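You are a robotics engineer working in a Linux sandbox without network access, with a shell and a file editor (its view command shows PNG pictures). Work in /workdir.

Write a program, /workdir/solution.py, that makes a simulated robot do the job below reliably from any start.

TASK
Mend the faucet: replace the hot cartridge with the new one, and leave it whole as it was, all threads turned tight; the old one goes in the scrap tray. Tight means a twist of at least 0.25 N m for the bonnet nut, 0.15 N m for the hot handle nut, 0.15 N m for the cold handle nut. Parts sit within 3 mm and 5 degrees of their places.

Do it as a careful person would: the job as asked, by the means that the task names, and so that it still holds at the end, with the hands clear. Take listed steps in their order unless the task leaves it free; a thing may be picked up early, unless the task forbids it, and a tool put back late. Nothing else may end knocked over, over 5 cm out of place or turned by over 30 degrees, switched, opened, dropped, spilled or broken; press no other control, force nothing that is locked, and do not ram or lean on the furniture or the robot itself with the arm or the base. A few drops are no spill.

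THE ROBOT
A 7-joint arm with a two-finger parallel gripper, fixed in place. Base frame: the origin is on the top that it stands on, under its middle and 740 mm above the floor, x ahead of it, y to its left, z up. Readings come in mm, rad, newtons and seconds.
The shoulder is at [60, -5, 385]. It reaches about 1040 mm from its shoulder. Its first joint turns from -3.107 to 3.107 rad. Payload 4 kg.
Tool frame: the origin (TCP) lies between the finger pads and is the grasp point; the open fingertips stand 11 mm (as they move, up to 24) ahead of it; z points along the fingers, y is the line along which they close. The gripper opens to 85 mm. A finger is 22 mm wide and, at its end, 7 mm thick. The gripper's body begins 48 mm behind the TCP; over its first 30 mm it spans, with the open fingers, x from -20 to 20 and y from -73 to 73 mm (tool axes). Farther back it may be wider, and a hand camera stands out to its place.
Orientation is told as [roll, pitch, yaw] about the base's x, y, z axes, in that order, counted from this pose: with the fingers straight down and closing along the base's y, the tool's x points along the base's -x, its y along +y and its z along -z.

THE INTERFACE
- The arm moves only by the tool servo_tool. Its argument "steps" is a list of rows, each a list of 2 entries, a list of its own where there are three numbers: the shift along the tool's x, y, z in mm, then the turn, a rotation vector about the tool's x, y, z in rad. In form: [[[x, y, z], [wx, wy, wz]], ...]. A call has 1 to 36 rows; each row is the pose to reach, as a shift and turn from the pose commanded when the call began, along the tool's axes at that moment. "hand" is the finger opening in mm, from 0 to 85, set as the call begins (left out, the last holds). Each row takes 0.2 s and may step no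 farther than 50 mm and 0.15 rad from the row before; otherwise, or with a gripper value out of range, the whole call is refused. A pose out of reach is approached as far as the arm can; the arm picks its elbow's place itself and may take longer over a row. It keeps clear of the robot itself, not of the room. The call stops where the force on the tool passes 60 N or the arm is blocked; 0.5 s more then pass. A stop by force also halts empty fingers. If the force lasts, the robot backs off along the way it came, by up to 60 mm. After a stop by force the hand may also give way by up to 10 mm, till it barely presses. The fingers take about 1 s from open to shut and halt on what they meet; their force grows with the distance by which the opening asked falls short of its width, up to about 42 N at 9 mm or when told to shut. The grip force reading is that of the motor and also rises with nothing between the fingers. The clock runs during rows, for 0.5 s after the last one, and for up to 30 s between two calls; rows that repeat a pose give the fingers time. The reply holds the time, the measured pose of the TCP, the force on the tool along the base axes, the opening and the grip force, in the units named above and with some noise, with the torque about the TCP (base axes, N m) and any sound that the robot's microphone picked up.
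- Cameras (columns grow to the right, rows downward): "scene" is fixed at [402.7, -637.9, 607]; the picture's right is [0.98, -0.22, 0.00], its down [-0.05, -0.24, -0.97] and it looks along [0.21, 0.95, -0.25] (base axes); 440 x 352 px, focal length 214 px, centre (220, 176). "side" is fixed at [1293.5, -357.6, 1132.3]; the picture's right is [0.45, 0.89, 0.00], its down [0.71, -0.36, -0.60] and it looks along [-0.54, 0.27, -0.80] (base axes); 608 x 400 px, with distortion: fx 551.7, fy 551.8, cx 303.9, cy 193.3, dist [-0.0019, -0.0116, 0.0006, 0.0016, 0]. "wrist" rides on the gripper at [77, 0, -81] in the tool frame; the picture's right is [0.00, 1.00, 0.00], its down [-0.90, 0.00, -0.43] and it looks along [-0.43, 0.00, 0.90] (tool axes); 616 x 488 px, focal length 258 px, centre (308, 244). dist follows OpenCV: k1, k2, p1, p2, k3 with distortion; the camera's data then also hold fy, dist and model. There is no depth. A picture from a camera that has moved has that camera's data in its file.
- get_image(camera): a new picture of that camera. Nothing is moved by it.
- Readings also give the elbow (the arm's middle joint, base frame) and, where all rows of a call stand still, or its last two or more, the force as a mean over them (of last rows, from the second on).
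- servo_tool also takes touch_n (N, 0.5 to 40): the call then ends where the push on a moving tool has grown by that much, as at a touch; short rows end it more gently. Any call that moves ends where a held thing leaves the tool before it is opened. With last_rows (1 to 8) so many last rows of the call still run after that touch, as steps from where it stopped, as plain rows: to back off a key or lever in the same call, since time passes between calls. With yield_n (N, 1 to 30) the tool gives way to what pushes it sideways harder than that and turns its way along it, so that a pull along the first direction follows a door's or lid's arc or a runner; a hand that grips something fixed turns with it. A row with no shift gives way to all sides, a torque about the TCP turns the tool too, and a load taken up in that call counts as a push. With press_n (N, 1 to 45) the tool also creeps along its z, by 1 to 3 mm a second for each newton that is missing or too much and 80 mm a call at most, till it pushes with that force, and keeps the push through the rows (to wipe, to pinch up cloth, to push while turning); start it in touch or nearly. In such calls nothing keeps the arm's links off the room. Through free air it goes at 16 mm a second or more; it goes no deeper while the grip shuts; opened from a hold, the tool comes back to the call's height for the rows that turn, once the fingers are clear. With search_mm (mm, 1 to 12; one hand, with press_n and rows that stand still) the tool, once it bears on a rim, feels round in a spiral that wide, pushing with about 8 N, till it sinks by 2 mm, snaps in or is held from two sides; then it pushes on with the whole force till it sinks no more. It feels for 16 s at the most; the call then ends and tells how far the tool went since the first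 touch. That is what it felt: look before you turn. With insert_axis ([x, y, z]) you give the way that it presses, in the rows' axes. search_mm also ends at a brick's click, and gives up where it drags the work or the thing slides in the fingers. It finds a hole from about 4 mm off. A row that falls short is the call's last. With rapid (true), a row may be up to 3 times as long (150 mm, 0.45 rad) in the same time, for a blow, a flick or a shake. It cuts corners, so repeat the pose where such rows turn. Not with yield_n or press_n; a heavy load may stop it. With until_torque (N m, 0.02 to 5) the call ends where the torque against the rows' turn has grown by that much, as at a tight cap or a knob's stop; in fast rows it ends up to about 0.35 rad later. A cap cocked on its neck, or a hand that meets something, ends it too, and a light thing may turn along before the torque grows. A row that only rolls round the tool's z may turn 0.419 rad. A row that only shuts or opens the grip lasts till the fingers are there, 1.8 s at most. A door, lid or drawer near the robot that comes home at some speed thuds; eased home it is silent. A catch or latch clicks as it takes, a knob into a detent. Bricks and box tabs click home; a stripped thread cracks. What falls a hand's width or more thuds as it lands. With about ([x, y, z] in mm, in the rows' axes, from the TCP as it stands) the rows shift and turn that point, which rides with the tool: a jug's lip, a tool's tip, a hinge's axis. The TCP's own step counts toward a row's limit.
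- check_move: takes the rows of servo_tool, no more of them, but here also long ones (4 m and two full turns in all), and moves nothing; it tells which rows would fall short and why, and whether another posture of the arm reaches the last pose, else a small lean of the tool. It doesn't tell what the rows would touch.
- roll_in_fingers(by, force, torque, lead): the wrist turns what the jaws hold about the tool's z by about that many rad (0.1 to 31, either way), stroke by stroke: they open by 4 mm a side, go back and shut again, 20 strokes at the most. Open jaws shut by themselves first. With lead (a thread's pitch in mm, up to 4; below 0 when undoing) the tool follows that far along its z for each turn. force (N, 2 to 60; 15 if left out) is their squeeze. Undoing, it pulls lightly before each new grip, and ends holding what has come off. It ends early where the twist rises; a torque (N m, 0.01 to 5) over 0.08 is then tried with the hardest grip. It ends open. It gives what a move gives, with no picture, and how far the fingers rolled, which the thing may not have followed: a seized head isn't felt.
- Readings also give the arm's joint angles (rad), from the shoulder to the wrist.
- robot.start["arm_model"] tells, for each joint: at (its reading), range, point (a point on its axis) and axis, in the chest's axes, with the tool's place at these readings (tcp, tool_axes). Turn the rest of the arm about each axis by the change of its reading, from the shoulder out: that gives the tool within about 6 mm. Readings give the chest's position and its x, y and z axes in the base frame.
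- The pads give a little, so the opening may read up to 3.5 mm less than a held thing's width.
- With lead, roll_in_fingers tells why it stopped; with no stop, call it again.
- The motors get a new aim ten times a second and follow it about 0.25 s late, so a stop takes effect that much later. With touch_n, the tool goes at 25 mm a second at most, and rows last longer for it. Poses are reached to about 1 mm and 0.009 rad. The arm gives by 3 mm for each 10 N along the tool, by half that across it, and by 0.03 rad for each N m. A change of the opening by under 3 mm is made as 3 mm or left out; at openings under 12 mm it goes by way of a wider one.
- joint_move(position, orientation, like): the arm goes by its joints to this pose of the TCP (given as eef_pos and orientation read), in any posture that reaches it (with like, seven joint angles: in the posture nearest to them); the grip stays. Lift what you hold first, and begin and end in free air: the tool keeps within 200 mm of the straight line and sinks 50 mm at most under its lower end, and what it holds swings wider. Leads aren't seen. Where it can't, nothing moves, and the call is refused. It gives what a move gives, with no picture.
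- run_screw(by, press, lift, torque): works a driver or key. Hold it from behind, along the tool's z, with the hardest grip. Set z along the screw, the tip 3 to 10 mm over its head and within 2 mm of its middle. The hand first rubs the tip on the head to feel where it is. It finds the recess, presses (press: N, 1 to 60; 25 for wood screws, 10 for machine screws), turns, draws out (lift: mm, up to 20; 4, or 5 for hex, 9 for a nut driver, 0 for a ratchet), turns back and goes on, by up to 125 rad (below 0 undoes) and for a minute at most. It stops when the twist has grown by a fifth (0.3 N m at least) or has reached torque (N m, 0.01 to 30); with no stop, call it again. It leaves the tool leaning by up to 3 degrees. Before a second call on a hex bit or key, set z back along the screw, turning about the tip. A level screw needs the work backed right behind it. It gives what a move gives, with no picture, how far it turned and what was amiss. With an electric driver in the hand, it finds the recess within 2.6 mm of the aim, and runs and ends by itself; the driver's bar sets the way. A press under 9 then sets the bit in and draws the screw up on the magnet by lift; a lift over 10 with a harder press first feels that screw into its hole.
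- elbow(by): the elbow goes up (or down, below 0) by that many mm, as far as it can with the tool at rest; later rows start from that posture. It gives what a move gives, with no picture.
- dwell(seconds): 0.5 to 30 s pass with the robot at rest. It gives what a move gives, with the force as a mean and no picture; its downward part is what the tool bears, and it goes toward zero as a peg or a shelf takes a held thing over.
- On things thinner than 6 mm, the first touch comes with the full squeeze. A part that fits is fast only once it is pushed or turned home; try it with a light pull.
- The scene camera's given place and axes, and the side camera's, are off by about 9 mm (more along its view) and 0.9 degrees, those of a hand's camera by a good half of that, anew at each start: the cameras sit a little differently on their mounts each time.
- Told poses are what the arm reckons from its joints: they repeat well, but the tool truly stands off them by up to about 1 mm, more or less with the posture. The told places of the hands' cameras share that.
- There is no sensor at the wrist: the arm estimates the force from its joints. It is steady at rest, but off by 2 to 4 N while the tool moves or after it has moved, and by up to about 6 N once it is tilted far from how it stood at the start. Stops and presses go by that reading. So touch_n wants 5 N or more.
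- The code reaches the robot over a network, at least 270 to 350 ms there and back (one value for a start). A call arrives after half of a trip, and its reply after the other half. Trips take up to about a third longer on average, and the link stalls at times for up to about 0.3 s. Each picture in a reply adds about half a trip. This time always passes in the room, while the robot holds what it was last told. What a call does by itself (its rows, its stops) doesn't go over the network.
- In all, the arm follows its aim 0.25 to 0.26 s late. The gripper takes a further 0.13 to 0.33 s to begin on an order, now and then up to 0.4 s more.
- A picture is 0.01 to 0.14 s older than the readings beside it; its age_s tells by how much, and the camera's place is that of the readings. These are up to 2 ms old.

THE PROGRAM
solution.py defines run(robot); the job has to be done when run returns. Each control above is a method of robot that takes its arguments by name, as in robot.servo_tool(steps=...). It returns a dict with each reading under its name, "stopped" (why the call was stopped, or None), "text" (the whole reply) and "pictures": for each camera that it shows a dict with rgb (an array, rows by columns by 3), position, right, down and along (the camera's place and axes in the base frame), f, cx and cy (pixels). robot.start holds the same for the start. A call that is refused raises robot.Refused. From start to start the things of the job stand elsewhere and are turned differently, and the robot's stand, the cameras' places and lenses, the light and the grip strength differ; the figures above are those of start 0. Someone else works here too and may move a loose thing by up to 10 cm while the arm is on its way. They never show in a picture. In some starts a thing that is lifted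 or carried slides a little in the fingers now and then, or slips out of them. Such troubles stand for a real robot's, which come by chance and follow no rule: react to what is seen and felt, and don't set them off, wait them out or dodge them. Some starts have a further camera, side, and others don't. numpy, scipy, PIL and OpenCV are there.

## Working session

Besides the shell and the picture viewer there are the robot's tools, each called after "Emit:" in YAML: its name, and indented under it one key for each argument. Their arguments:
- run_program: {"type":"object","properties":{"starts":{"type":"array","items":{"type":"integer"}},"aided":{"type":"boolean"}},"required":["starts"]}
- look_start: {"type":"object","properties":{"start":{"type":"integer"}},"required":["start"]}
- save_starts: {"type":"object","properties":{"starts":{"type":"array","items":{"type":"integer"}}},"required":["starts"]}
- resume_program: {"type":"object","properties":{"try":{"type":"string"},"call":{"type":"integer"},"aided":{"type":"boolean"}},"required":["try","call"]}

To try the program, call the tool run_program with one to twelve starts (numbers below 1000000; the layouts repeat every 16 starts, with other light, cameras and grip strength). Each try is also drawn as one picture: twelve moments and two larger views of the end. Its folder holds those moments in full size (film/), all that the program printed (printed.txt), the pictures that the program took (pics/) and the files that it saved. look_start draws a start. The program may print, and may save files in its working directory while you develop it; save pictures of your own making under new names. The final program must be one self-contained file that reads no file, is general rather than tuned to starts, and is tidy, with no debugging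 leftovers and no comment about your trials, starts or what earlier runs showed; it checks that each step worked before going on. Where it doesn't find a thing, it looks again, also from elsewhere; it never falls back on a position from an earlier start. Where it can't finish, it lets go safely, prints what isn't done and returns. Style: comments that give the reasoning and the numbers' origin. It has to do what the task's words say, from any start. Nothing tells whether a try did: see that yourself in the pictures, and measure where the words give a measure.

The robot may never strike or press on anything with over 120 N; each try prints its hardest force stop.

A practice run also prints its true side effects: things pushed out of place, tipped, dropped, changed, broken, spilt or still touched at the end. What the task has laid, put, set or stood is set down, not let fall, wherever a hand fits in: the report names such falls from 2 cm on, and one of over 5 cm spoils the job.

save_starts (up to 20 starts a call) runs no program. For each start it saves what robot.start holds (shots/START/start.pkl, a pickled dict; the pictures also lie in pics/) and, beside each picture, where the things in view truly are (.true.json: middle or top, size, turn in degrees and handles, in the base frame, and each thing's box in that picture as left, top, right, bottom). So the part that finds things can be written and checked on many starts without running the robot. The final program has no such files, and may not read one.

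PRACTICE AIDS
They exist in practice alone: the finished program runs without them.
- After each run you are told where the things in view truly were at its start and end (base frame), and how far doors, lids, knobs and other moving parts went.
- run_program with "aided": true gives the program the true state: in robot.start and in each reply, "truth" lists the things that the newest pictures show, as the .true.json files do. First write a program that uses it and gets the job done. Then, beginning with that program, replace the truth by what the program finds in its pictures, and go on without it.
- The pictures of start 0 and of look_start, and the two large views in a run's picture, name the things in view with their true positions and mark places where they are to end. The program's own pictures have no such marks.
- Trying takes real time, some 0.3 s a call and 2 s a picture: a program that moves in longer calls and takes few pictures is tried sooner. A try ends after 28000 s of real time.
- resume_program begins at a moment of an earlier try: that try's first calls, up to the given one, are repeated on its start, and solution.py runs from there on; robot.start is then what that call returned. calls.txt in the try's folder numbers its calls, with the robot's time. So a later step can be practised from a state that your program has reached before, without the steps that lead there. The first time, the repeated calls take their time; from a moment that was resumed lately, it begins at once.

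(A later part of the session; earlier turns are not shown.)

```bash
cd /workdir && ls && wc -l src/*.py && cat src/a_geometry.py src/b_arm.py
```

```text
__pycache__
dev
pics
runs
shots
solution.py
src
start0
  112 src/a_geometry.py
  209 src/b_arm.py
  259 src/c_world.py
  409 src/d_vision.py
  694 src/e_job.py
 1683 total
"""Replaces the hot cartridge of a two-handle faucet.

The hot side comes apart from the top (handle nut, cross handle, trim bell, bonnet nut), the parts wait
on the table, the old cartridge goes into the scrap tray, and the stack is rebuilt round the new one.
Everything is found with the wrist camera, whose mount is calibrated on the faucet itself.
Lengths are in mm, angles in rad, forces in N, all in the base frame unless a name says otherwise.
"""
from collections import namedtuple
from contextlib import suppress
from dataclasses import dataclass, replace
from functools import cached_property, lru_cache
from itertools import product

import cv2
import numpy as np
from scipy import ndimage, optimize
from scipy.spatial.transform import Rotation

UP = np.array([0.0, 0.0, 1.0])
TURN = 2 * np.pi


class Failure(Exception):
    """A step that could not be completed."""


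class Mishap(Failure):
    """A grip that missed or was lost, or a thing that was not where it had been: worth another try."""


# ---------------------------------------------------------------------------------------- geometry

def vec(*values):
    return np.array(values, float)


def unit(v):
    return v / np.linalg.norm(v, axis=-1, keepdims=True)


def wrap(angle):
    return (angle + np.pi) % TURN - np.pi


def rot(rotvec):
    return Rotation.from_rotvec(rotvec).as_matrix()


def rotvec(R):
    return Rotation.from_matrix(R).as_rotvec()


def swing(a, b):
    """Rotation vector of the shortest turn from direction a to direction b."""
    axis = np.cross(a, b)
    sine = np.linalg.norm(axis)
    if sine < 1e-9:
        return np.zeros(3) if a @ b > 0 else np.pi * unit(np.cross(a, [0.6, 0.8, 0.1]))
    return axis / sine * np.arctan2(sine, a @ b)


class Pose(namedtuple("Pose", "p R")):
    """A frame: its origin p, and its axes as the columns of R."""

    def __matmul__(self, other):
        return Pose(self.p + self.R @ other.p, self.R @ other.R)

    def inverse(self):
        return Pose(-self.R.T @ self.p, self.R.T)

    def out(self, points):
        """Points given in this frame, told in its parent frame."""
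        return np.asarray(points, float) @ self.R.T + self.p

    def into(self, points):
        return (np.asarray(points, float) - self.p) @ self.R

    def raised(self, height):
        return Pose(self.p + height * UP, self.R)

    def shifted(self, shift):
        return Pose(self.p + shift, self.R)

    def backed(self, distance):
        return Pose(self.p - distance * self.axis, self.R)

    def spun(self, angle, about):
        """This frame, turned about the upright line through a point."""
        R = rot(angle * UP)
        return Pose(about + R @ (self.p - about), R @ self.R)

    @property
    def axis(self):
        return self.R[:, 2]

    @property
    def tilt(self):
        return np.arccos(np.clip(self.R[2, 2], -1, 1))

    @property
    def yaw(self):
        return np.arctan2(self.R[1, 0], self.R[0, 0])


def upright(p, yaw=0.0):
    return Pose(np.array(p, float), rot(yaw * UP))


def ring(radius, count, height=0.0):
    angles = np.arange(count) * TURN / count
    return np.column_stack([radius * np.cos(angles), radius * np.sin(angles), np.full(count, height)])

# --------------------------------------------------------------------------------------------- arm

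FINGERS_DOWN = np.diag([-1.0, 1.0, -1.0])
# From arm_model: the shoulder, the wrist centre's distance behind the TCP, and how near and far the
# elbow's range lets that centre be (243 and 735), less a margin.
SHOULDER = vec(60, 0, 385)
WRIST_BACK = 309.5
CAMERA = vec(77, 0, -81)
REACH = (246.0, 720.0)
# The elbow with the upper arm upright, and the forearm's length. A wrist nearer to that point would lean the
# upper arm backward, toward the post and the shelves behind the robot.
UPPER_ARM, FOREARM = 420.0, 314.0
ELBOW_UP = SHOULDER + UPPER_ARM * UP
# The last joint ends at 3.05; well before that the arm helps it by swinging its elbow far out.
ROLL_LIMIT = 2.5


def tool_axes(yaw, pitch=0.0):
    """Fingers down, then leaned about their closing line: a positive pitch raises the camera."""
    return rot(yaw * UP) @ FINGERS_DOWN @ rot([0, pitch, 0])


def wrist_of(pose):
    return pose.p - WRIST_BACK * pose.axis


def bearing(point):
    return np.arctan2(point[1] - SHOULDER[1], point[0] - SHOULDER[0])


def lean_and_roll(pose):
    """The tool's lean from straight down, and the last joint's angle with the elbow straight up."""
    lean = swing(-UP, pose.axis)
    level = rot(-lean) @ pose.R @ FINGERS_DOWN
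    return lean, wrap(np.arctan2(level[1, 0], level[0, 0]) - bearing(wrist_of(pose)) + np.pi)


def shortfall(pose):
    """The shift that brings the wrist to where the arm can have it."""
    wrist = wrist_of(pose)
    outward = unit((wrist - SHOULDER) * [1, 1, 0])
    nearest = np.sqrt(max(FOREARM ** 2 - (wrist - ELBOW_UP)[2] ** 2, 0))
    offset = wrist - SHOULDER + outward * max(nearest - (wrist - SHOULDER) @ outward, 0)
    return SHOULDER + unit(offset) * np.clip(np.linalg.norm(offset), *REACH) - wrist


def wrist_bend(pose):
    """The angle between the forearm and the tool, with the elbow straight up."""
    offset = wrist_of(pose) - SHOULDER
    distance = np.linalg.norm(offset)
    dip = np.arccos(np.clip((distance ** 2 + FOREARM ** 2 - UPPER_ARM ** 2) / (2 * distance * FOREARM), -1, 1))
    return np.arccos(np.clip(pose.axis @ rot(dip * unit(np.cross(UP, offset))) @ unit(offset), -1, 1))


def in_reach(pose):
    """The wrist bends by 2.04 at most. A lean turns the fifth joint, which uses up roll of the seventh."""
    lean, roll = lean_and_roll(pose)
    return (np.linalg.norm(shortfall(pose)) < 1 and wrist_bend(pose) < 1.9
            and abs(roll) <= ROLL_LIMIT - max(np.linalg.norm(lean) - 0.15, 0))


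def pulled_into_reach(pose):
    return Pose(pose.p + shortfall(pose), pose.R)


def leaned_into_reach(pose):
    """Makes up for the last 10 mm of reach by leaning the tool about its fingertips; the pads take that."""
    shift = shortfall(pose)
    shift *= 10 / max(np.linalg.norm(shift), 10)
    tips, R = pose.out([0, 0, 20]), rot(np.cross(shift, pose.axis) / WRIST_BACK) @ pose.R
    return Pose(tips - 20 * R[:, 2], R)


def tip_lead(opening):
    """How far the fingertips stand ahead of the TCP: 11 when open, 24 when shut, on links 57 long."""
    return 24.0 - 54.0 * (1 - np.sqrt(1 - (opening / 114.3 - 0.094) ** 2))


def straight(a, b, step):
    """Rows on the straight way from a to b."""
    turn = rotvec(a.R.T @ b.R)
    count = int(max(np.linalg.norm(b.p - a.p) / step, np.linalg.norm(turn) / 0.12)) + 1
    return [Pose(a.p + (b.p - a.p) * s, a.R @ rot(turn * s)) for s in np.arange(1, count + 1) / count]


def sweep(a, b, step, roll_a=None):
    """Rows from a to b that swing the wrist round the shoulder and keep the last joint in its range."""
    def coordinates(pose):
        lean, roll = lean_and_roll(pose)
        wrist = wrist_of(pose)
        return np.r_[np.hypot(*(wrist - SHOULDER)[:2]), bearing(wrist), pose.p[2], roll, lean]

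    def pose_at(c):
        R = rot(c[4:]) @ tool_axes(c[3] + c[1] - np.pi)
        p = SHOULDER + c[0] * vec(np.cos(c[1]), np.sin(c[1]), 0) + WRIST_BACK * R[:, 2]
        return pulled_into_reach(Pose(vec(p[0], p[1], c[2]), R))

    start, end = coordinates(a), coordinates(b)
    if roll_a is not None:
        start[3] = roll_a
    change = end - start
    angle = abs(change[3] + change[1]) + np.linalg.norm(change[4:])
    count = int(max(1.2 * np.linalg.norm(b.p - a.p) / step, angle / 0.12)) + 1
    return [pose_at(start + change * k / count) for k in range(1, count)] + [b]


class Arm:
    """Absolute moves on top of servo_tool, whose rows count from the pose last commanded."""

    def __init__(self, robot):
        self.robot = robot
        self.reply = robot.start
        self.aim = self.pose
        self.loaded = False

    @property
    def pose(self):
        R = Rotation.from_euler("xyz", self.reply["orientation"]).as_matrix() @ FINGERS_DOWN
        return Pose(np.array(self.reply["eef_pos"], float), R)

    @property
    def roll(self):
        joint = self.reply["joint angles"][6]
        return joint + wrap(lean_and_roll(self.aim)[1] - joint)

    @property
    def opening(self):
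        return self.reply["opening"]

    def servo(self, rows, end, **options):
        """One call that ends on the pose end; True if it got there."""
        self.reply = self.robot.servo_tool(steps=[[list(map(float, v)) for v in row] for row in rows], **options)
        done = not self.reply["stopped"] and "out of reach" not in self.reply["text"]
        self.aim = end if done else self.pose
        if self.loaded and (self.opening < 3 or "left the tool" in self.reply["text"]):
            raise Mishap("it slipped out of the fingers")
        return done

    def follow(self, poses, **options):
        """Runs the poses as rows and comes to rest on the last; False if it was stopped on the way."""
        poses = list(poses)
        while poses:
            # 22 rows of 0.12 rad keep each row's rotation vector under half a turn.
            batch, poses = poses[:22], poses[22:]
            steps = [self.aim.inverse() @ pose for pose in batch]
            rows = [(step.p, rotvec(step.R)) for step in steps]
            if not self.servo(rows + rows[-1:] * (not poses), batch[-1], **options):
                return False
        return True

    def trust_reading(self, share):
        """In free air a miss is partly joint friction, partly a wrong idea of the commanded pose."""
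        miss = self.aim.inverse() @ self.pose
        turn = rotvec(miss.R)
        if np.linalg.norm(miss.p) > 2.5 or np.linalg.norm(turn) > 0.025:
            share = 1.0
        self.aim = self.aim @ Pose(miss.p * share, rot(turn * share))

    def glide(self, poses, **options):
        """A move through free air."""
        if not self.follow(poses, **options):
            raise Mishap("the arm was stopped in free air: " + (self.reply["stopped"] or "out of reach"))
        self.trust_reading(0.3)

    def line(self, goal, step=30.0, **options):
        self.glide(straight(self.aim, goal, step), **options)

    def settle(self, goal):
        """Goes to the goal, and again if the joints' friction left it over 0.9 mm or 0.009 rad away."""
        for _ in range(3):
            self.line(goal)
            miss = goal.inverse() @ self.pose
            if max(np.linalg.norm(miss.p), 100 * np.linalg.norm(rotvec(miss.R))) <= 0.9:
                break

    def stroke(self, angle, lead=0.0):
        """Rolls the tool about its z (clockwise from above), advancing by the lead for each turn."""
        count = int(abs(angle) / 0.4) + 1
        rows = [(vec(0, 0, lead * a / TURN), vec(0, 0, a)) for a in angle * np.arange(1, count + 1) / count]
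        if not self.servo(rows, self.aim @ Pose(rows[-1][0], rot(rows[-1][1]))):
            raise Mishap("the wrist was stopped in a turn")

    def twist(self, angle, torque, lead):
        """Turns a nut on by the angle at most, and opens; True if it stood the torque."""
        self.reply = self.robot.roll_in_fingers(by=angle, force=40, torque=torque, lead=lead)
        self.aim = self.pose
        return "rose to the torque" in (self.reply["stopped"] or "")

    def feel(self, goal, force=6.0, step=2.0):
        """Goes slowly toward the goal; True if a touch ended the move."""
        return not self.follow(straight(self.aim, goal, step), touch_n=force)

    def press(self, force, **options):
        """Pushes along the fingers for 3 s and eases off. The arm gives, so its aim lies 0.35 mm deeper a newton."""
        self.follow([self.aim] * 14, press_n=force, **options)
        reached = self.aim = self.pose
        if not self.reply["stopped"]:
            self.aim = reached.backed(-0.35 * max(self.reply["contact_force"][2], 0))
            self.follow(straight(self.aim, reached, 5))
        return reached

    def grip(self, opening):
        self.servo([(np.zeros(3), np.zeros(3))], self.aim, hand=float(opening))

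    def wait(self, seconds):
        self.reply = self.robot.dwell(seconds=seconds)

    def picture(self):
        return self.robot.get_image(camera="wrist")["pictures"]["wrist"]
```

```bash
cd /workdir && cat src/c_world.py
```

```text
# ------------------------------------------------------------------------------------------ things

# The faucet's frame stands on the table under the hot valve; x points to the cold one, y away from
# the spout. The sizes of the faucet, its parts, the tray and the leaflet are measured on the things.
VALVE_SPACING = 202.0
DISC_HEIGHT = 142.0
DISC_RADIUS = 8.2
HOT_DISC, COLD_DISC = vec(0, 0, DISC_HEIGHT), vec(VALVE_SPACING, 0, DISC_HEIGHT)
BORE_TOP, STEM_TOP = 78.0, 135.0
TRAY_HALF, TRAY_FLOOR, TRAY_RIM = vec(75, 60), 4.0, 28.0
LEAFLET_HALF, LEAFLET_TOP, LEAFLET_DEPTH = 210.0, vec(0, 134, 265), 200.0


@dataclass(frozen=True, eq=False)
class Part:
    """A part of the hot valve, turned round its z axis. Its frame is at the middle of its foot."""
    name: str
    seat: float          # height of the foot in the whole faucet
    profile: tuple       # (radius, height) of its edges, from the rim of the lower hole to that of the upper
    paints: tuple        # (colour, radius, height) of rings on its coloured faces
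    tips: float          # height of the fingertips over the foot when it is gripped from above,
    width: float         # and the opening then
    waist: float         # height of the middle of its widest stretch, where it is gripped when it has fallen
    rests: tuple         # the tilts, in degrees, of the faces that it can rest on
    spoke: tuple = ()    # profile of the four spokes, if it has any
    flutes: int = 0      # how many lines along its side stand for its flutes in a picture
    lead: float = 0.0    # pitch of the thread
    tight: float = 0.0   # the task's twist for it, N m

    @property
    def height(self):
        return self.profile[-1][1]

    @property
    def middle(self):
        return self.height / 2 * UP

    @property
    def radius(self):
        return self.spoke[-1][1] if self.spoke else max(radius for radius, _ in self.profile)

    @property
    def size(self):
        """How far it reaches from its middle."""
        return max(self.radius, self.height / 2)

    @cached_property
    def pieces(self):
        """The turned bodies that it is made of: (frame, profile)."""
        ways = ring(1, 4) if self.spoke else []
        return [(upright([0, 0, 0]), np.array(self.profile))] + [
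            (Pose(self.middle, rot(swing(UP, way))), np.array(self.spoke)) for way in ways]

    @cached_property
    def points(self):
        return np.vstack([frame.out(ring(radius, 16, z)) for frame, profile in self.pieces for radius, z in profile])

    def contains(self, points):
        """Which points lie inside it, by more than the few tenths that keep its own edges outside."""
        inside = False
        for frame, profile in self.pieces:
            x, y, z = np.moveaxis(frame.into(points), -1, 0)
            radius = np.interp(z, profile[:, 1], profile[:, 0]) - 0.4
            inside |= (np.hypot(x, y) < radius) & (z > profile[0, 1] + 0.3) & (z < profile[-1, 1] - 0.3)
        return inside

    def solids(self, place):
        steps = [((self.radius, 0), (0, self.height))] if self.spoke else zip(self.profile, self.profile[1:])
        return [post(place, 0, 0, max(r0, r1), z0, z1) for (r0, z0), (r1, z1) in steps if z1 > z0]

    def resting(self, attitude, spot):
        """Its place in this attitude, with its middle over the spot and its lowest point level with it."""
        return Pose(spot - attitude @ self.middle * [1, 1, 0] - (self.points @ attitude[2]).min() * UP, attitude)

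    @cached_property
    def attitudes(self):
        """The ways that it can come to rest, upright first, so finely stepped that its ends move by 6 mm."""
        yaws = np.arange(0, TURN / 4 if self.spoke else TURN, 6 / self.size)
        return [rot(yaw * UP) @ rot([0, np.radians(tilt), 0])
                for tilt in self.rests for yaw in (yaws if self.spoke or tilt % 180 else [0])]


NUT = Part("handle nut", 128, ((2.5, 0), (10.8, 0), (12.3, 8), (9, 14), (DISC_RADIUS, 14)),
           (("scarlet", 7.6, 14), ("scarlet", 6, 14)),
           tips=2.5, width=25, waist=7, rests=(0, 90, 180), flutes=8, lead=0.8, tight=0.15)
HANDLE = Part("cross handle", 114, ((5, 0), (9.8, 0), (9.8, 14), (4.1, 14)), (),
              tips=2.8, width=31, waist=7, rests=(0,), spoke=((3.7, 10), (3.7, 21), (5, 23), (5, 27), (3, 30)))
BELL = Part("trim bell", 55, ((19.8, 0), (24, 0), (23.2, 39.5), (11.2, 52), (10.5, 55), (7.1, 55)),
            (("black", 8, 0), ("black", 15, 0)), tips=23, width=48, waist=22, rests=(0, 91, 134, 180))
BONNET = Part("bonnet nut", 64, ((15, 0), (19.2, 0), (17, 29), (6.9, 29)),
              (("brass", 17, 0), ("brass", 18.6, 8), ("brass", 17.7, 20), ("brass", 12, 29)),
              tips=14, width=38.5, waist=13, rests=(0, 94, 180), lead=1.5, tight=0.25)
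NEW = Part("new cartridge", 56,
           ((11, 0), (11, 18), (11, 26.5), (11, 33), (6.1, 33), (6.1, 57), (3.8, 57), (3.8, 69), (2.5, 69), (2.5, 78.5)),
           (("white", 11, 12), ("scarlet", 11, 21), ("scarlet", 11, 23.5), ("white", 8.6, 33), ("brass", 6.1, 41),
            ("brass", 6.1, 50), ("brass", 3.8, 63)), tips=38, width=12.8, waist=22, rests=(0, 90))
OLD = replace(NEW, name="old cartridge", paints=(("green", 11, 30), ("green", 6.1, 45), ("green", 3.8, 63)))
COVERS = (NUT, HANDLE, BELL, BONNET)


class Solid(namedtuple("Solid", "pose half radius height")):
    """A prism that stands on its pose. Its base is a rectangle of these half sides, grown by the radius."""

    @property
    def top(self):
        return self.pose.p[2] + self.height

    def points(self, margin):
        xs, ys = np.outer(self.half, np.linspace(-1, 1, 5))
        core = np.array(list(product(xs, ys, np.linspace(0, self.height, 4))))
        return self.pose.out(core[:, None] + ring(self.radius + margin, 12)).reshape(-1, 3)

    def distance(self, points):
        local = self.pose.into(points)
        beside = abs(local[..., :2]) - self.half
        flat = np.linalg.norm(np.maximum(beside, 0), axis=-1) + np.minimum(beside.max(axis=-1), 0) - self.radius
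        tall = abs(local[..., 2] - self.height / 2) - self.height / 2
        return np.hypot(np.maximum(flat, 0), np.maximum(tall, 0)) + np.minimum(np.maximum(flat, tall), 0)


def post(frame, x, y, radius, foot, top):
    return Solid(frame @ upright([x, y, foot]), np.zeros(2), radius, top - foot)


def block(frame, xs, ys, zs):
    corner = upright([np.mean(xs), np.mean(ys), zs[0]])
    return Solid(frame @ corner, vec(xs[1] - xs[0], ys[1] - ys[0]) / 2, 0.0, zs[1] - zs[0])


TABLE = block(upright([0, 0, 0]), (-2000, 2000), (-2000, 2000), (-40, 0))
ROBOT_STAND = block(upright([0, 0, 0]), (-150, 165), (-150, 270), (0, 105))


def deck_board(faucet):
    return block(faucet, (-48, 250), (-50, 50), (39, 53))


def faucet_solids(faucet):
    """All of the faucet that stays in place."""
    middle = VALVE_SPACING / 2
    return [deck_board(faucet),
            block(faucet, (-48, -30), (-50, 50), (0, 40)),             # the deck's legs,
            block(faucet, (232, 250), (-50, 50), (0, 40)),
            block(faucet, (-78, -48), (-20, 20), (0, 6)),              # and the tabs that bolt them down
            block(faucet, (250, 280), (-20, 20), (0, 6)),
            post(faucet, 0, 0, 26, 0, 55),                             # the hot valve's body
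            post(faucet, 0, 0, 18, 55, 76),
            post(faucet, VALVE_SPACING, 0, 30, 0, DISC_HEIGHT),        # the cold valve
            post(faucet, middle, 0, 26, 0, 64),                        # the spout's foot, riser, run and outlet
            post(faucet, middle, 0, 14, 64, 150),
            Solid(faucet @ upright([middle, -50, 128]), vec(0, 47), 11, 34),
            post(faucet, middle, -97, 13, 94, 150)]


def tray_floor(tray):
    return block(tray, *np.outer(TRAY_HALF, [-1, 1]), (0, TRAY_FLOOR))


def tray_solids(tray):
    (x, y), wall = TRAY_HALF, 6
    sides = [((-x, -x + wall), (-y, y)), ((x - wall, x), (-y, y)), ((-x, x), (-y, -y + wall)), ((-x, x), (y - wall, y))]
    return [block(tray, xs, ys, (0, TRAY_RIM)) for xs, ys in sides]


def leaflet_solids(leaflet):
    """The leaning sheet, and the room behind it that its stand takes. The frame is on its lower edge."""
    span = (-LEAFLET_HALF, LEAFLET_HALF)
    sheet = leaflet @ Pose(np.zeros(3), rot(swing(UP, unit(LEAFLET_TOP))))
    return [block(sheet, span, (0, 60), (-30, np.linalg.norm(LEAFLET_TOP))),
            block(leaflet, span, (60, LEAFLET_DEPTH), (0, 120))]


PAD_HALF = 11.0
# A part that is tilted by less than this stands; one that is within this of half a turn stands on its head.
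STANDING = 0.25


def on_end(place):
    return not STANDING < place.tilt < np.pi - STANDING


def hand_boxes(opening):
    """Boxes (x, y and z ranges in the tool frame) round the fingers, the palm, the cameras and the wrist."""
    y, z = opening / 2, tip_lead(opening)
    finger = [((-PAD_HALF, PAD_HALF), (y, y + 8), (z - 10, z)),
              ((-PAD_HALF, PAD_HALF), (y, y + 14), (z - 30, z - 10)),
              ((-14, 14), (y, y + 20), (z - 42, z - 30)),
              ((-20, 20), (y - 3, y + 32), (z - 70, z - 42)),
              ((-20, 20), (20, max(y + 32, 66)), (-95, -55))]
    return (finger + [(xs, (-ys[1], -ys[0]), zs) for xs, ys, zs in finger]
            + [((-38, 38), (-43, 43), (-130, -58)), ((60, 112), (-22, 22), (-118, -68)),
               ((-58, 89), (-48, 48), (-175, -122)), ((-48, 48), (-48, 48), (-330, -175))])


@lru_cache
def hand_points(opening):
    """Points on those boxes: 7 mm apart on the pads, and coarser with the distance from the TCP."""
    clouds = []
    for box in hand_boxes(opening):
        spacing = 7 + 0.12 * max(-box[2][1], 0)
        axes = [np.linspace(low, high, int((high - low) / spacing) + 2) for low, high in box]
        grid = np.stack(np.meshgrid(*axes), axis=-1)
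        surface = np.ones(grid.shape[:3], bool)
        surface[1:-1, 1:-1, 1:-1] = False
        clouds.append(grid[surface])
    return np.vstack(clouds)


def clearance(solids, poses, points):
    """The least distance to any solid of points that ride on these poses."""
    cloud = np.vstack([pose.out(points) for pose in poses])
    return min(solid.distance(cloud).min() for solid in solids)


class Grip(namedtuple("Grip", "part held width")):
    """How the pads have a part: its frame in the tool's, and the opening then."""

    @property
    def opening(self):
        """The opening on the way to it: 12 mm to spare on each side."""
        return round(self.width + 24)

    @property
    def body(self):
        return self.held.out(self.part.points)

    @property
    def way_in(self):
        """From this far back the fingertips are 12 mm short of the part."""
        return tip_lead(self.width) - self.body[:, 2].min() + 12


def grip_on(part, place, R, aside=0.0, higher=0.0, next_up=UP):
    """The tool's pose with the axes R on a part, and the grip.

    The pads reach 6 mm past the grip's point on the part's axis. The fingertips' corners stay off what the
    part rests on now, and off what it will rest on once the direction next_up has been turned upward.
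    """
    standing = place.tilt < STANDING
    point, width, gap = ((part.tips + higher + 6, part.width, part.tips + higher) if standing
                         else (part.waist, max(2 * part.radius, part.width), 2.5))
    point, body = place.out(point * UP), place.out(part.points)

    def fingertips(offset):
        tips = point - R @ [offset, 0, -6]
        for up in (UP, next_up):
            tips += up * max((body @ up).min() + gap + PAD_HALF * abs(R[:, 0] @ up) - tips @ up, 0)
        return tips

    def inset(tips):
        x, _, z = (tips - point) @ R
        return round(min(z, PAD_HALF - abs(x)), 1)

    # Leaning pads come lowest with one corner, so that is where they get most of a low part.
    tips = max((fingertips(aside + shift) for shift in ((0,) if standing else (0, 3, -3, 6, -6))), key=inset)
    pose = leaned_into_reach(Pose(tips - tip_lead(width) * R[:, 2], R))
    return pose, Grip(part, pose.inverse() @ place, width)
```

```bash
cd /workdir && cat src/d_vision.py
```

```text
# ------------------------------------------------------------------------------------------ vision

class View:
    """One wrist picture. The camera's told place is corrected by the error of its mount."""

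    def __init__(self, picture, tool, opening, mount_error):
        self.rgb = picture["rgb"].astype(np.float32)
        self.tool, self.opening = tool, opening
        axes = np.column_stack([picture[name] for name in ("right", "down", "along")])
        self.told = Pose(np.array(picture["position"], float), Rotation.from_matrix(axes).as_matrix())
        self.camera = self.told @ mount_error
        self.blurs = {}
        self.focal = picture["f"]
        self.centre = vec(picture["cx"], picture["cy"]) - 0.5

    def project(self, points, camera=None):
        local = (camera or self.camera).into(points)
        return self.centre + self.focal * local[..., :2] / np.maximum(local[..., 2:], 1e-3)

    def sample(self, image, points):
        """The image where it shows these points; NaN beyond its border."""
        pixels = self.project(points).astype(np.float32)
        if not pixels.size:
            return np.zeros(pixels.shape[:-1] + image.shape[2:])
        flat = pixels.reshape(-1, pixels.shape[-2], 2)
        values = cv2.remap(np.float32(image), flat, None, cv2.INTER_LINEAR, borderValue=(np.nan,) * 4)
        return values.reshape(pixels.shape[:-1] + image.shape[2:])

    def blot(self, image, bodies):
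        """The image with NaN where it shows these convex bodies, each given by its points."""
        image = np.array(image, np.float32)
        for points in bodies:
            pixels = self.project(points[self.camera.into(points)[:, 2] > 3])
            if len(pixels):
                cv2.fillConvexPoly(image, cv2.convexHull(pixels.round().astype(np.int32)), np.nan)
        return image

    @cached_property
    def clear(self):
        """1 where the picture shows the room, NaN where the hand may hide it."""
        boxes = hand_boxes(self.opening)[:-3]
        return self.blot(np.ones(self.rgb.shape[:2]), [self.tool.out(list(product(*box))) for box in boxes])

    def share(self, amount):
        """A colour difference as a share of the brightness, so that shade does not change it."""
        return amount / (self.rgb.sum(axis=2) + 30)

    @cached_property
    def red(self):
        """About 0.45 on red paint, 0 on white, metal and wood, whose green lies midway from red to blue."""
        r, g, b = np.moveaxis(self.rgb, 2, 0)
        return np.maximum(self.share(r - g - abs(g - b)), 0)

    @cached_property
    def blue(self):
        return np.maximum(self.share(self.rgb[..., 2] - self.rgb[..., 0]), 0)

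    @cached_property
    def warmth(self):
        """Red over blue, scaled so that the wood, which fills most of a picture, has 1 under any cast."""
        smooth = cv2.GaussianBlur(self.rgb, (0, 0), 0.7) + 12
        warmth = np.log(smooth[..., 0] / smooth[..., 2]) * self.clear
        return warmth / max(np.nanpercentile(warmth, 65), 0.2)

    @cached_property
    def light(self):
        """Brightness, scaled so that the wood has 1."""
        light = self.rgb.mean(axis=2)
        return light / np.median(light[self.warmth > 0.8])

    @cached_property
    def white(self):
        return ramp(self.warmth, 0.8, 0.55) * ramp(self.light, 0.65, 0.95)

    @cached_property
    def black(self):
        return ramp(self.warmth, 0.8, 0.55) * ramp(self.light, 0.95, 0.65)

    @cached_property
    def flush(self):
        """Red over green, scaled so that the wood has 1."""
        smooth = cv2.GaussianBlur(self.rgb, (0, 0), 0.7) + 12
        flush = np.log(smooth[..., 0] / smooth[..., 1]) * self.clear
        return flush / max(np.median(flush[self.warmth > 0.8]), 0.08)

    @cached_property
    def scarlet(self):
        return ramp(self.flush, 1.6, 2.4)

    @cached_property
    def brass(self):
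        return ramp(self.warmth, 1.45, 1.85) * ramp(self.red, 0.3, 0.2)

    @cached_property
    def green(self):
        return ramp(self.flush, 0.6, 0.3) * ramp(self.warmth, 0.4, 0.6)

    @cached_property
    def edges(self):
        """Each pixel's edge as a vector at twice its angle, so that light to dark equals dark to light.

        Its length is a half at a change of 4 % a pixel, which is well over the wood's grain, and 1 at most.
        """
        logs = np.log(cv2.GaussianBlur(self.rgb, (0, 0), 0.8) + 15)
        dx, dy = (cv2.Sobel(logs, -1, *order) / 8 for order in ((1, 0), (0, 1)))
        doubled = np.dstack([(dx * dx - dy * dy).mean(axis=2), (2 * dx * dy).mean(axis=2)])
        size = np.linalg.norm(doubled, axis=2, keepdims=True) + 1e-12
        return doubled / (size + 0.04 * np.sqrt(size))

    def blurred_edges(self, pixels):
        if pixels not in self.blurs:
            edges = cv2.GaussianBlur(self.edges, (0, 0), pixels) if pixels else self.edges
            self.blurs[pixels] = edges * self.clear[..., None]
        return self.blurs[pixels]

    @cached_property
    def clutter(self):
        """Strong edges, less most of those that all run one way, as a shadow's border does."""
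        size = np.linalg.norm(self.edges, axis=2, keepdims=True) + 1e-9
        strong = ramp(size, 0.4, 0.7)
        aligned = np.linalg.norm(cv2.GaussianBlur(self.edges / size * strong, (0, 0), 5), axis=2)
        share = aligned / (cv2.GaussianBlur(strong, (0, 0), 5) + 1e-6)
        return strong[..., 0] * (1 - 0.7 * share ** 2) * self.clear


def ramp(values, zero, one):
    return np.clip((values - zero) / (one - zero), 0, 1)


def level_grid(centre, half, step):
    """Points on a level square round the centre, as rows by columns by 3."""
    offsets = np.arange(-half, half + step / 2, step)
    return centre + np.stack([*np.meshgrid(offsets, offsets), np.zeros((len(offsets),) * 2)], axis=-1)


def peaks(scores, spacing, floor, count):
    """Indices of the highest local maxima above the floor, best first."""
    found = np.argwhere((scores == ndimage.maximum_filter(scores, spacing)) & (scores > floor))
    return [tuple(index) for index in sorted(found, key=lambda index: -scores[tuple(index)])[:count]]


def find_discs(view, colour, near, within):
    """Centres of the coloured index discs, taken to be level with the point near, best first."""
    grid = level_grid(near, within + 14, 1.0)
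    patch = np.nan_to_num(view.sample(colour, grid))
    distance = np.linalg.norm(level_grid(np.zeros(3), 14, 1.0), axis=2)
    inside, outside = distance < DISC_RADIUS, (distance > DISC_RADIUS + 2) & (distance < 14)
    scores = cv2.filter2D(patch, -1, inside / inside.sum() - 2 * outside / outside.sum())
    centres = [fit_disc(view, colour, grid[index]) for index in peaks(scores, 15, 0.05, 4)]
    return [centre for centre in centres if centre is not None and np.linalg.norm(centre - near) < within]


def fit_disc(view, colour, centre):
    """The centre of the circle where the colour ends, or None if that is no circle of the right size."""
    spokes, radii = ring(1.0, 36), np.arange(5.5, 12, 0.1)
    for _ in range(3):
        profiles = np.nan_to_num(view.sample(colour, centre + spokes[:, None] * radii[:, None]))
        ends = radii[ndimage.gaussian_filter1d(profiles, 5, axis=1, order=1).argmin(axis=1)]
        design = np.column_stack([spokes[:, :2], np.ones(len(spokes))])
        fit = optimize.least_squares(lambda x: design @ x - ends, [0, 0, DISC_RADIUS], loss="cauchy", f_scale=0.3)
        centre = centre + vec(*fit.x[:2], 0)
    is_round = np.median(abs(fit.fun)) < 0.4
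    return centre if is_round and abs(fit.x[2] - DISC_RADIUS) < 1.1 else None


def spot_faucet(view):
    """Frames of the faucet that this picture allows: a red and a blue disc, the valves' distance apart."""
    below = vec(*view.camera.p[:2], DISC_HEIGHT)
    hots, colds = (find_discs(view, colour, below, 550) for colour in (view.red, view.blue))
    return [upright(hot * [1, 1, 0], np.arctan2(*(cold - hot)[1::-1])) for hot in hots for cold in colds
            if abs(np.linalg.norm(cold - hot) - VALVE_SPACING) < 14]


def calibrate(sightings, faucet):
    """Fits the camera's mount and the faucet's frame to sightings of the discs: (view, disc, pixel).

    Returns both, and the median miss in pixels. The mount is told to be off by about 5 mm and 0.01 rad.
    """
    def unpack(x):
        return Pose(x[:3] * 5, rot(x[3:6] * 0.01)), upright(vec(x[6], x[7], 0), x[8])

    def misses(x):
        error, frame = unpack(x)
        seen = [view.project(frame.out(disc), view.told @ error) - pixel for view, disc, pixel in sightings]
        return np.r_[np.ravel(seen), 0.4 * x[:6]]

    fit = optimize.least_squares(misses, np.r_[np.zeros(6), faucet.p[:2], faucet.yaw], loss="soft_l1")
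    return *unpack(fit.x), np.median(abs(fit.fun[:-6]))


def spread(points, places):
    """The points of a thing at each of its possible places, given as rows of x, y and yaw."""
    x, y, yaw = places.T[:, :, None]
    cos, sin = np.cos(yaw), np.sin(yaw)
    return np.stack([x + cos * points[:, 0] - sin * points[:, 1], y + sin * points[:, 0] + cos * points[:, 1],
                     np.broadcast_to(points[:, 2], (len(places), len(points)))], axis=-1)


def climb(score, start, steps, rounds=4, count=5):
    """The best parameters near the start, on ever finer grids, and their score."""
    offsets = np.array(list(product(*[np.linspace(-step, step, count) for step in steps])))
    for scale in 0.5 ** np.arange(rounds):
        scores = score(start + offsets * scale)
        start = start + offsets[scores.argmax()] * scale
    return start, scores.max()


def fit_patch(views, colour, frame, border, xs, ys, yaws):
    """Finds a thing of one colour by its border: points on it, and the ways outward from them.

    The grids are in the frame. The score is the colour's mean step across the border in the picture
    that shows it best, so a border half out of sight scores a half at most.
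    """
    def steps(places, width):
        sides = [frame.out(spread(border[0] + side * width * border[1], places)) for side in (-1, 1)]
        seen = [[view.sample(getattr(view, colour), points) for points in sides] for view in views]
        return np.array([np.nan_to_num(inner - outer).mean(axis=1) for inner, outer in seen])

    places, spacing = np.array(list(product(xs, ys, yaws))), [grid[1] - grid[0] for grid in (xs, ys, yaws)]
    start = places[np.concatenate([steps(part, spacing[0]).sum(axis=0) for part in np.array_split(places, 20)]).argmax()]
    best, _ = climb(lambda near: sum(steps(near, width).sum(axis=0) for width in (2, 5, 10)), start, spacing)
    return frame @ upright([*best[:2], 0], best[2]), steps(best[None], 6).max()


def polygon_border(corners, count):
    """Points along the lines from corner to corner, and the ways to their right within the polygon's plane."""
    corners = np.array(corners, float)
    normal = unit(np.cross(corners[1] - corners[0], corners[2] - corners[1]))
    shares = np.linspace(0.08, 0.92, count)[:, None]
    lines = list(zip(corners, corners[1:]))
    return (np.vstack([a + shares * (b - a) for a, b in lines]),
            np.repeat([unit(np.cross(b - a, normal)) for a, b in lines], count, axis=0))


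def find_tray(views, near, within):
    (x, y), z = TRAY_HALF - 2, TRAY_RIM - 6
    border = polygon_border([(x, y, z), (-x, y, z), (-x, -y, z), (x, -y, z), (x, y, z)], 6)
    grid = np.arange(-within, within + 1, 16.0)
    tray, score = fit_patch(views, "black", upright(near), border, grid, grid, np.arange(0, np.pi, np.pi / 12))
    return tray, score


def find_leaflet(views, faucet):
    """The leaflet leans behind the faucet and faces it; its lower edge and the foot of its sides are sought."""
    foot, rise = vec(LEAFLET_HALF, 0, 0), 0.5 * LEAFLET_TOP
    border = polygon_border([rise - foot, -foot, foot, rise + foot], 9)
    leaflet, score = fit_patch(views, "white", faucet, border, np.arange(-400, 601, 16.0), np.arange(60, 420, 16.0),
                               np.arange(-0.6, 0.61, 0.08))
    return leaflet, score


def find_table_edge(views, faucet):
    """How far the table reaches in front of the faucet: the one line there that all pictures agree on."""
    xs, ys = np.arange(-200, 500, 5.0), np.arange(-75, -400, -1.0)
    grid = faucet.out(np.stack([*np.meshgrid(xs, ys), np.zeros((len(ys), len(xs)))], axis=-1))
    strips = np.array([view.sample(view.light * view.clear, grid) for view in views])
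    slopes = np.nan_to_num(np.clip(strips[:, :-6] - strips[:, 6:], -0.15, 0.15)).sum(axis=(0, 2))
    return ys[3 + abs(slopes).argmax()]


def outline(part, eye, spacing):
    """The edges of a part that an eye in its frame sees: points, and the piece of line that each stands for."""
    points, lines = [], []
    for frame, profile in part.pieces:
        x, y, z = frame.into(eye)
        rims = profile[profile[:, 0] > 3] if frame.axis[2] > 0.5 else []
        own = [ring(radius, int(TURN * radius / spacing) + 4, height) for radius, height in rims]
        ways = [np.cross(UP, rim) * TURN / len(rim) for rim in own]
        for (r0, z0), (r1, z1) in zip(profile, profile[1:]):
            # A cone's flank is seen edge on where its normal is square to the line of sight.
            cosine = (r0 + (r1 - r0) * (z - z0) / (z1 - z0)) / (np.hypot(x, y) + 1e-9) if z1 > z0 else 1
            count = int(np.hypot(r1 - r0, z1 - z0) / spacing) + 1
            flanks = np.arctan2(y, x) + vec(-1, 1) * np.arccos(cosine) if abs(cosine) < 1 else []
            for angle in [*flanks, *np.linspace(0, TURN, part.flutes * (z1 > z0), endpoint=False)]:
                a, b = (vec(r * np.cos(angle), r * np.sin(angle), h) for r, h in ((r0, z0), (r1, z1)))
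                own.append(a + np.outer(np.arange(0.5, count), b - a) / count)
                ways.append(np.tile((b - a) / count, (count, 1)))
        points += [frame.out(piece) for piece in own]
        lines += [piece @ frame.R.T for piece in ways]
    points, lines = np.vstack(points), np.vstack(lines)
    seen = in_sight(part, points, eye)
    return points[seen], lines[seen]


def in_sight(part, points, eye):
    ways = unit(eye - points)[:, None] * vec(1.5, 3, 5, 8, 12, 17, 24, 33, 45)[:, None]
    return ~part.contains(points[:, None] + ways).any(axis=1)


def unhidden(points, eye, solids):
    seen = np.ones(len(points), bool)
    for solid in solids:
        way = points[:, None] + (eye - points)[:, None] * np.linspace(0.15, 0.9, 16)[:, None] ** 2
        seen &= solid.distance(way).min(axis=1) > 0
    return seen


class Sketch:
    """What one picture would show of a part at a place, for scoring small motions of the part.

    A motion is a row of six: a shift, and a turn about the part's middle.
    """

    def __init__(self, view, part, place, solids=(), spacing=2.0):
        self.view, self.pivot = view, place.out(part.middle)
        eye = place.into(view.camera.p)
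        points, lines = outline(part, eye, spacing)
        drawn = view.project(place.out(points + lines)) - view.project(place.out(points))
        self.scale = view.focal / max(view.camera.into(self.pivot)[2], 1)
        self.whole = np.linalg.norm(drawn, axis=1).sum() / self.scale
        seen = unhidden(place.out(points), view.camera.p, solids)
        self.points, drawn = place.out(points[seen]), drawn[seen]
        self.lengths = np.linalg.norm(drawn, axis=1) / self.scale
        doubled = 2 * np.arctan2(drawn[:, 1], drawn[:, 0])
        self.normals = -np.column_stack([np.cos(doubled), np.sin(doubled)])
        rings = [(colour, ring(radius, 12, height)) for colour, radius, height in part.paints]
        rings = [(colour, place.out(dots[in_sight(part, dots, eye)])) for colour, dots in rings]
        self.paints = [(getattr(view, colour), dots[unhidden(dots, view.camera.p, solids)]) for colour, dots in rings]

    def sample(self, image, points, motions):
        turns = Rotation.from_rotvec(motions[:, 3:]).as_matrix()
        moved = (points - self.pivot) @ turns.transpose(0, 2, 1) + (self.pivot + motions[:, :3])[:, None]
        return self.view.sample(image, moved)

    def edge_hits(self, motions, blur):
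        image = self.view.blurred_edges(min(round(blur * self.scale), 6))
        return (self.sample(image, self.points, motions) * self.normals).sum(axis=2)

    def score(self, motions, blur):
        """Evidence for the part, in mm of matched outline.

        What is in the picture but does not match counts against it. A dot of colour weighs as much as 2 mm.
        """
        score = np.nan_to_num(self.edge_hits(motions, blur) - 0.15 / (1 + blur)) @ self.lengths
        for image, dots in self.paints:
            score += 2 * np.nan_to_num(self.sample(image, dots, motions) - 0.35).sum(axis=1)
        return score

    def tally(self):
        """The length of outline that is matched, that is in the picture, and that there is."""
        hits = self.edge_hits(np.zeros((1, 6)), 0)[0]
        shown = np.isfinite(hits)
        return hits[shown] @ self.lengths[shown], self.lengths[shown].sum(), self.whole


Fit = namedtuple("Fit", "place score agreement shown")
NO_FIT = Fit(None, 0.0, 0.0, 0.0)


def freedoms(shifts=(), turns=()):
    return np.array([np.r_[shift, 0, 0, 0] for shift in shifts] + [np.r_[0, 0, 0, turn] for turn in turns])


def refine(views, part, place, free, solids=()):
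    """Moves the place within the freedoms, rows of motions that span the search, to fit the pictures."""
    for blur, share in ((2, 1), (1, 0.4), (0, 0.15)):
        sketches = [Sketch(view, part, place, solids) for view in views]
        best, score = climb(lambda mix: sum(sketch.score(mix @ free, blur) for sketch in sketches),
                            np.zeros(len(free)), np.full(len(free), share), 3, 5 if len(free) < 5 else 3)
        motion, pivot = best @ free, sketches[0].pivot
        place = Pose(pivot + motion[:3] + rot(motion[3:]) @ (place.p - pivot), rot(motion[3:]) @ place.R)
    matched, shown, whole = np.sum([Sketch(view, part, place, solids).tally() for view in views], axis=0)
    return Fit(place, score, matched / max(shown, 1), shown / whole)


def shows_underside(views, handle):
    """The handle's hole is 8.5 wide on top, and chamfered to about 10 below."""
    spokes, radii, widths = ring(1.0, 36), np.arange(2, 7.5, 0.1), []
    for view in views:
        profiles = view.sample(view.light * view.clear, handle.out(spokes[:, None] * radii[:, None] + HANDLE.height * UP))
        off_face = abs(profiles - profiles[:, -8:].mean(axis=1, keepdims=True))
        ends = np.where(off_face > 0.45 * np.median(off_face[:, :8]), radii, 0).max(axis=1)
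        widths += [np.percentile(ends[:18] + ends[18:], 75)] if ends.all() else []
    return bool(widths) and np.median(widths) > 9.25


def odd_spots(views, grid, top, size, solids):
    """Where on a top the pictures show clutter of this size that no solid accounts for: (strength, spot)."""
    level = top.top
    bodies = [np.maximum(solid.points(4), [-np.inf, -np.inf, level]) for solid in solids if solid.top > level + 1]
    seen = np.array([view.sample(view.blot(view.clutter, bodies), grid + (level + size) * UP) for view in views])
    blur = (3 + size / 2) / np.linalg.norm(grid[0, 1] - grid[0, 0])
    amount, weight = (ndimage.gaussian_filter(layers.sum(axis=0), blur) for layers in (np.nan_to_num(seen), 1.0 * np.isfinite(seen)))
    density = amount / (weight + 0.5) * (top.distance(grid + level * UP) < 1)
    return [(density[index], grid[index] + (level + size) * UP) for index in peaks(density, 11, 0.02, 12)]


def views_of(views, point, solids):
    """The three nearest pictures that show the room round the point."""
    probes = point + ring(12, 6)
    showing = [view for view in views
               if (np.isfinite(view.sample(view.clear, probes)) & unhidden(probes, view.camera.p, solids)).any()]
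    return sorted(showing, key=lambda view: np.linalg.norm(view.camera.p - point))[:3]


def scan(views, part, spot, top, solids):
    """The three likeliest places of the part on a top, within about its own size of the spot."""
    shifts, thickness = level_grid(np.zeros(3), 12 + 3 * (part.size // 5), 3.0).reshape(-1, 3), min(part.radius, part.height / 2)
    room = np.min([solid.distance(spot + shifts + thickness * UP) for solid in solids], axis=0)
    shifts = shifts[(top.distance(spot + shifts) < 1) & (room > thickness - 5)]
    options = []
    for attitude in part.attitudes if len(shifts) and views else []:
        # The outline changes little over so short a way, so one sketch serves for all the shifts.
        place = part.resting(attitude, spot)
        scores = sum(Sketch(view, part, place, spacing=4).score(freedoms(shifts), 1.5) for view in views)
        options.append((scores.max(), place.shifted(shifts[scores.argmax()])))
    return [place for _, place in sorted(options, key=lambda option: -option[0])[:3]]
```

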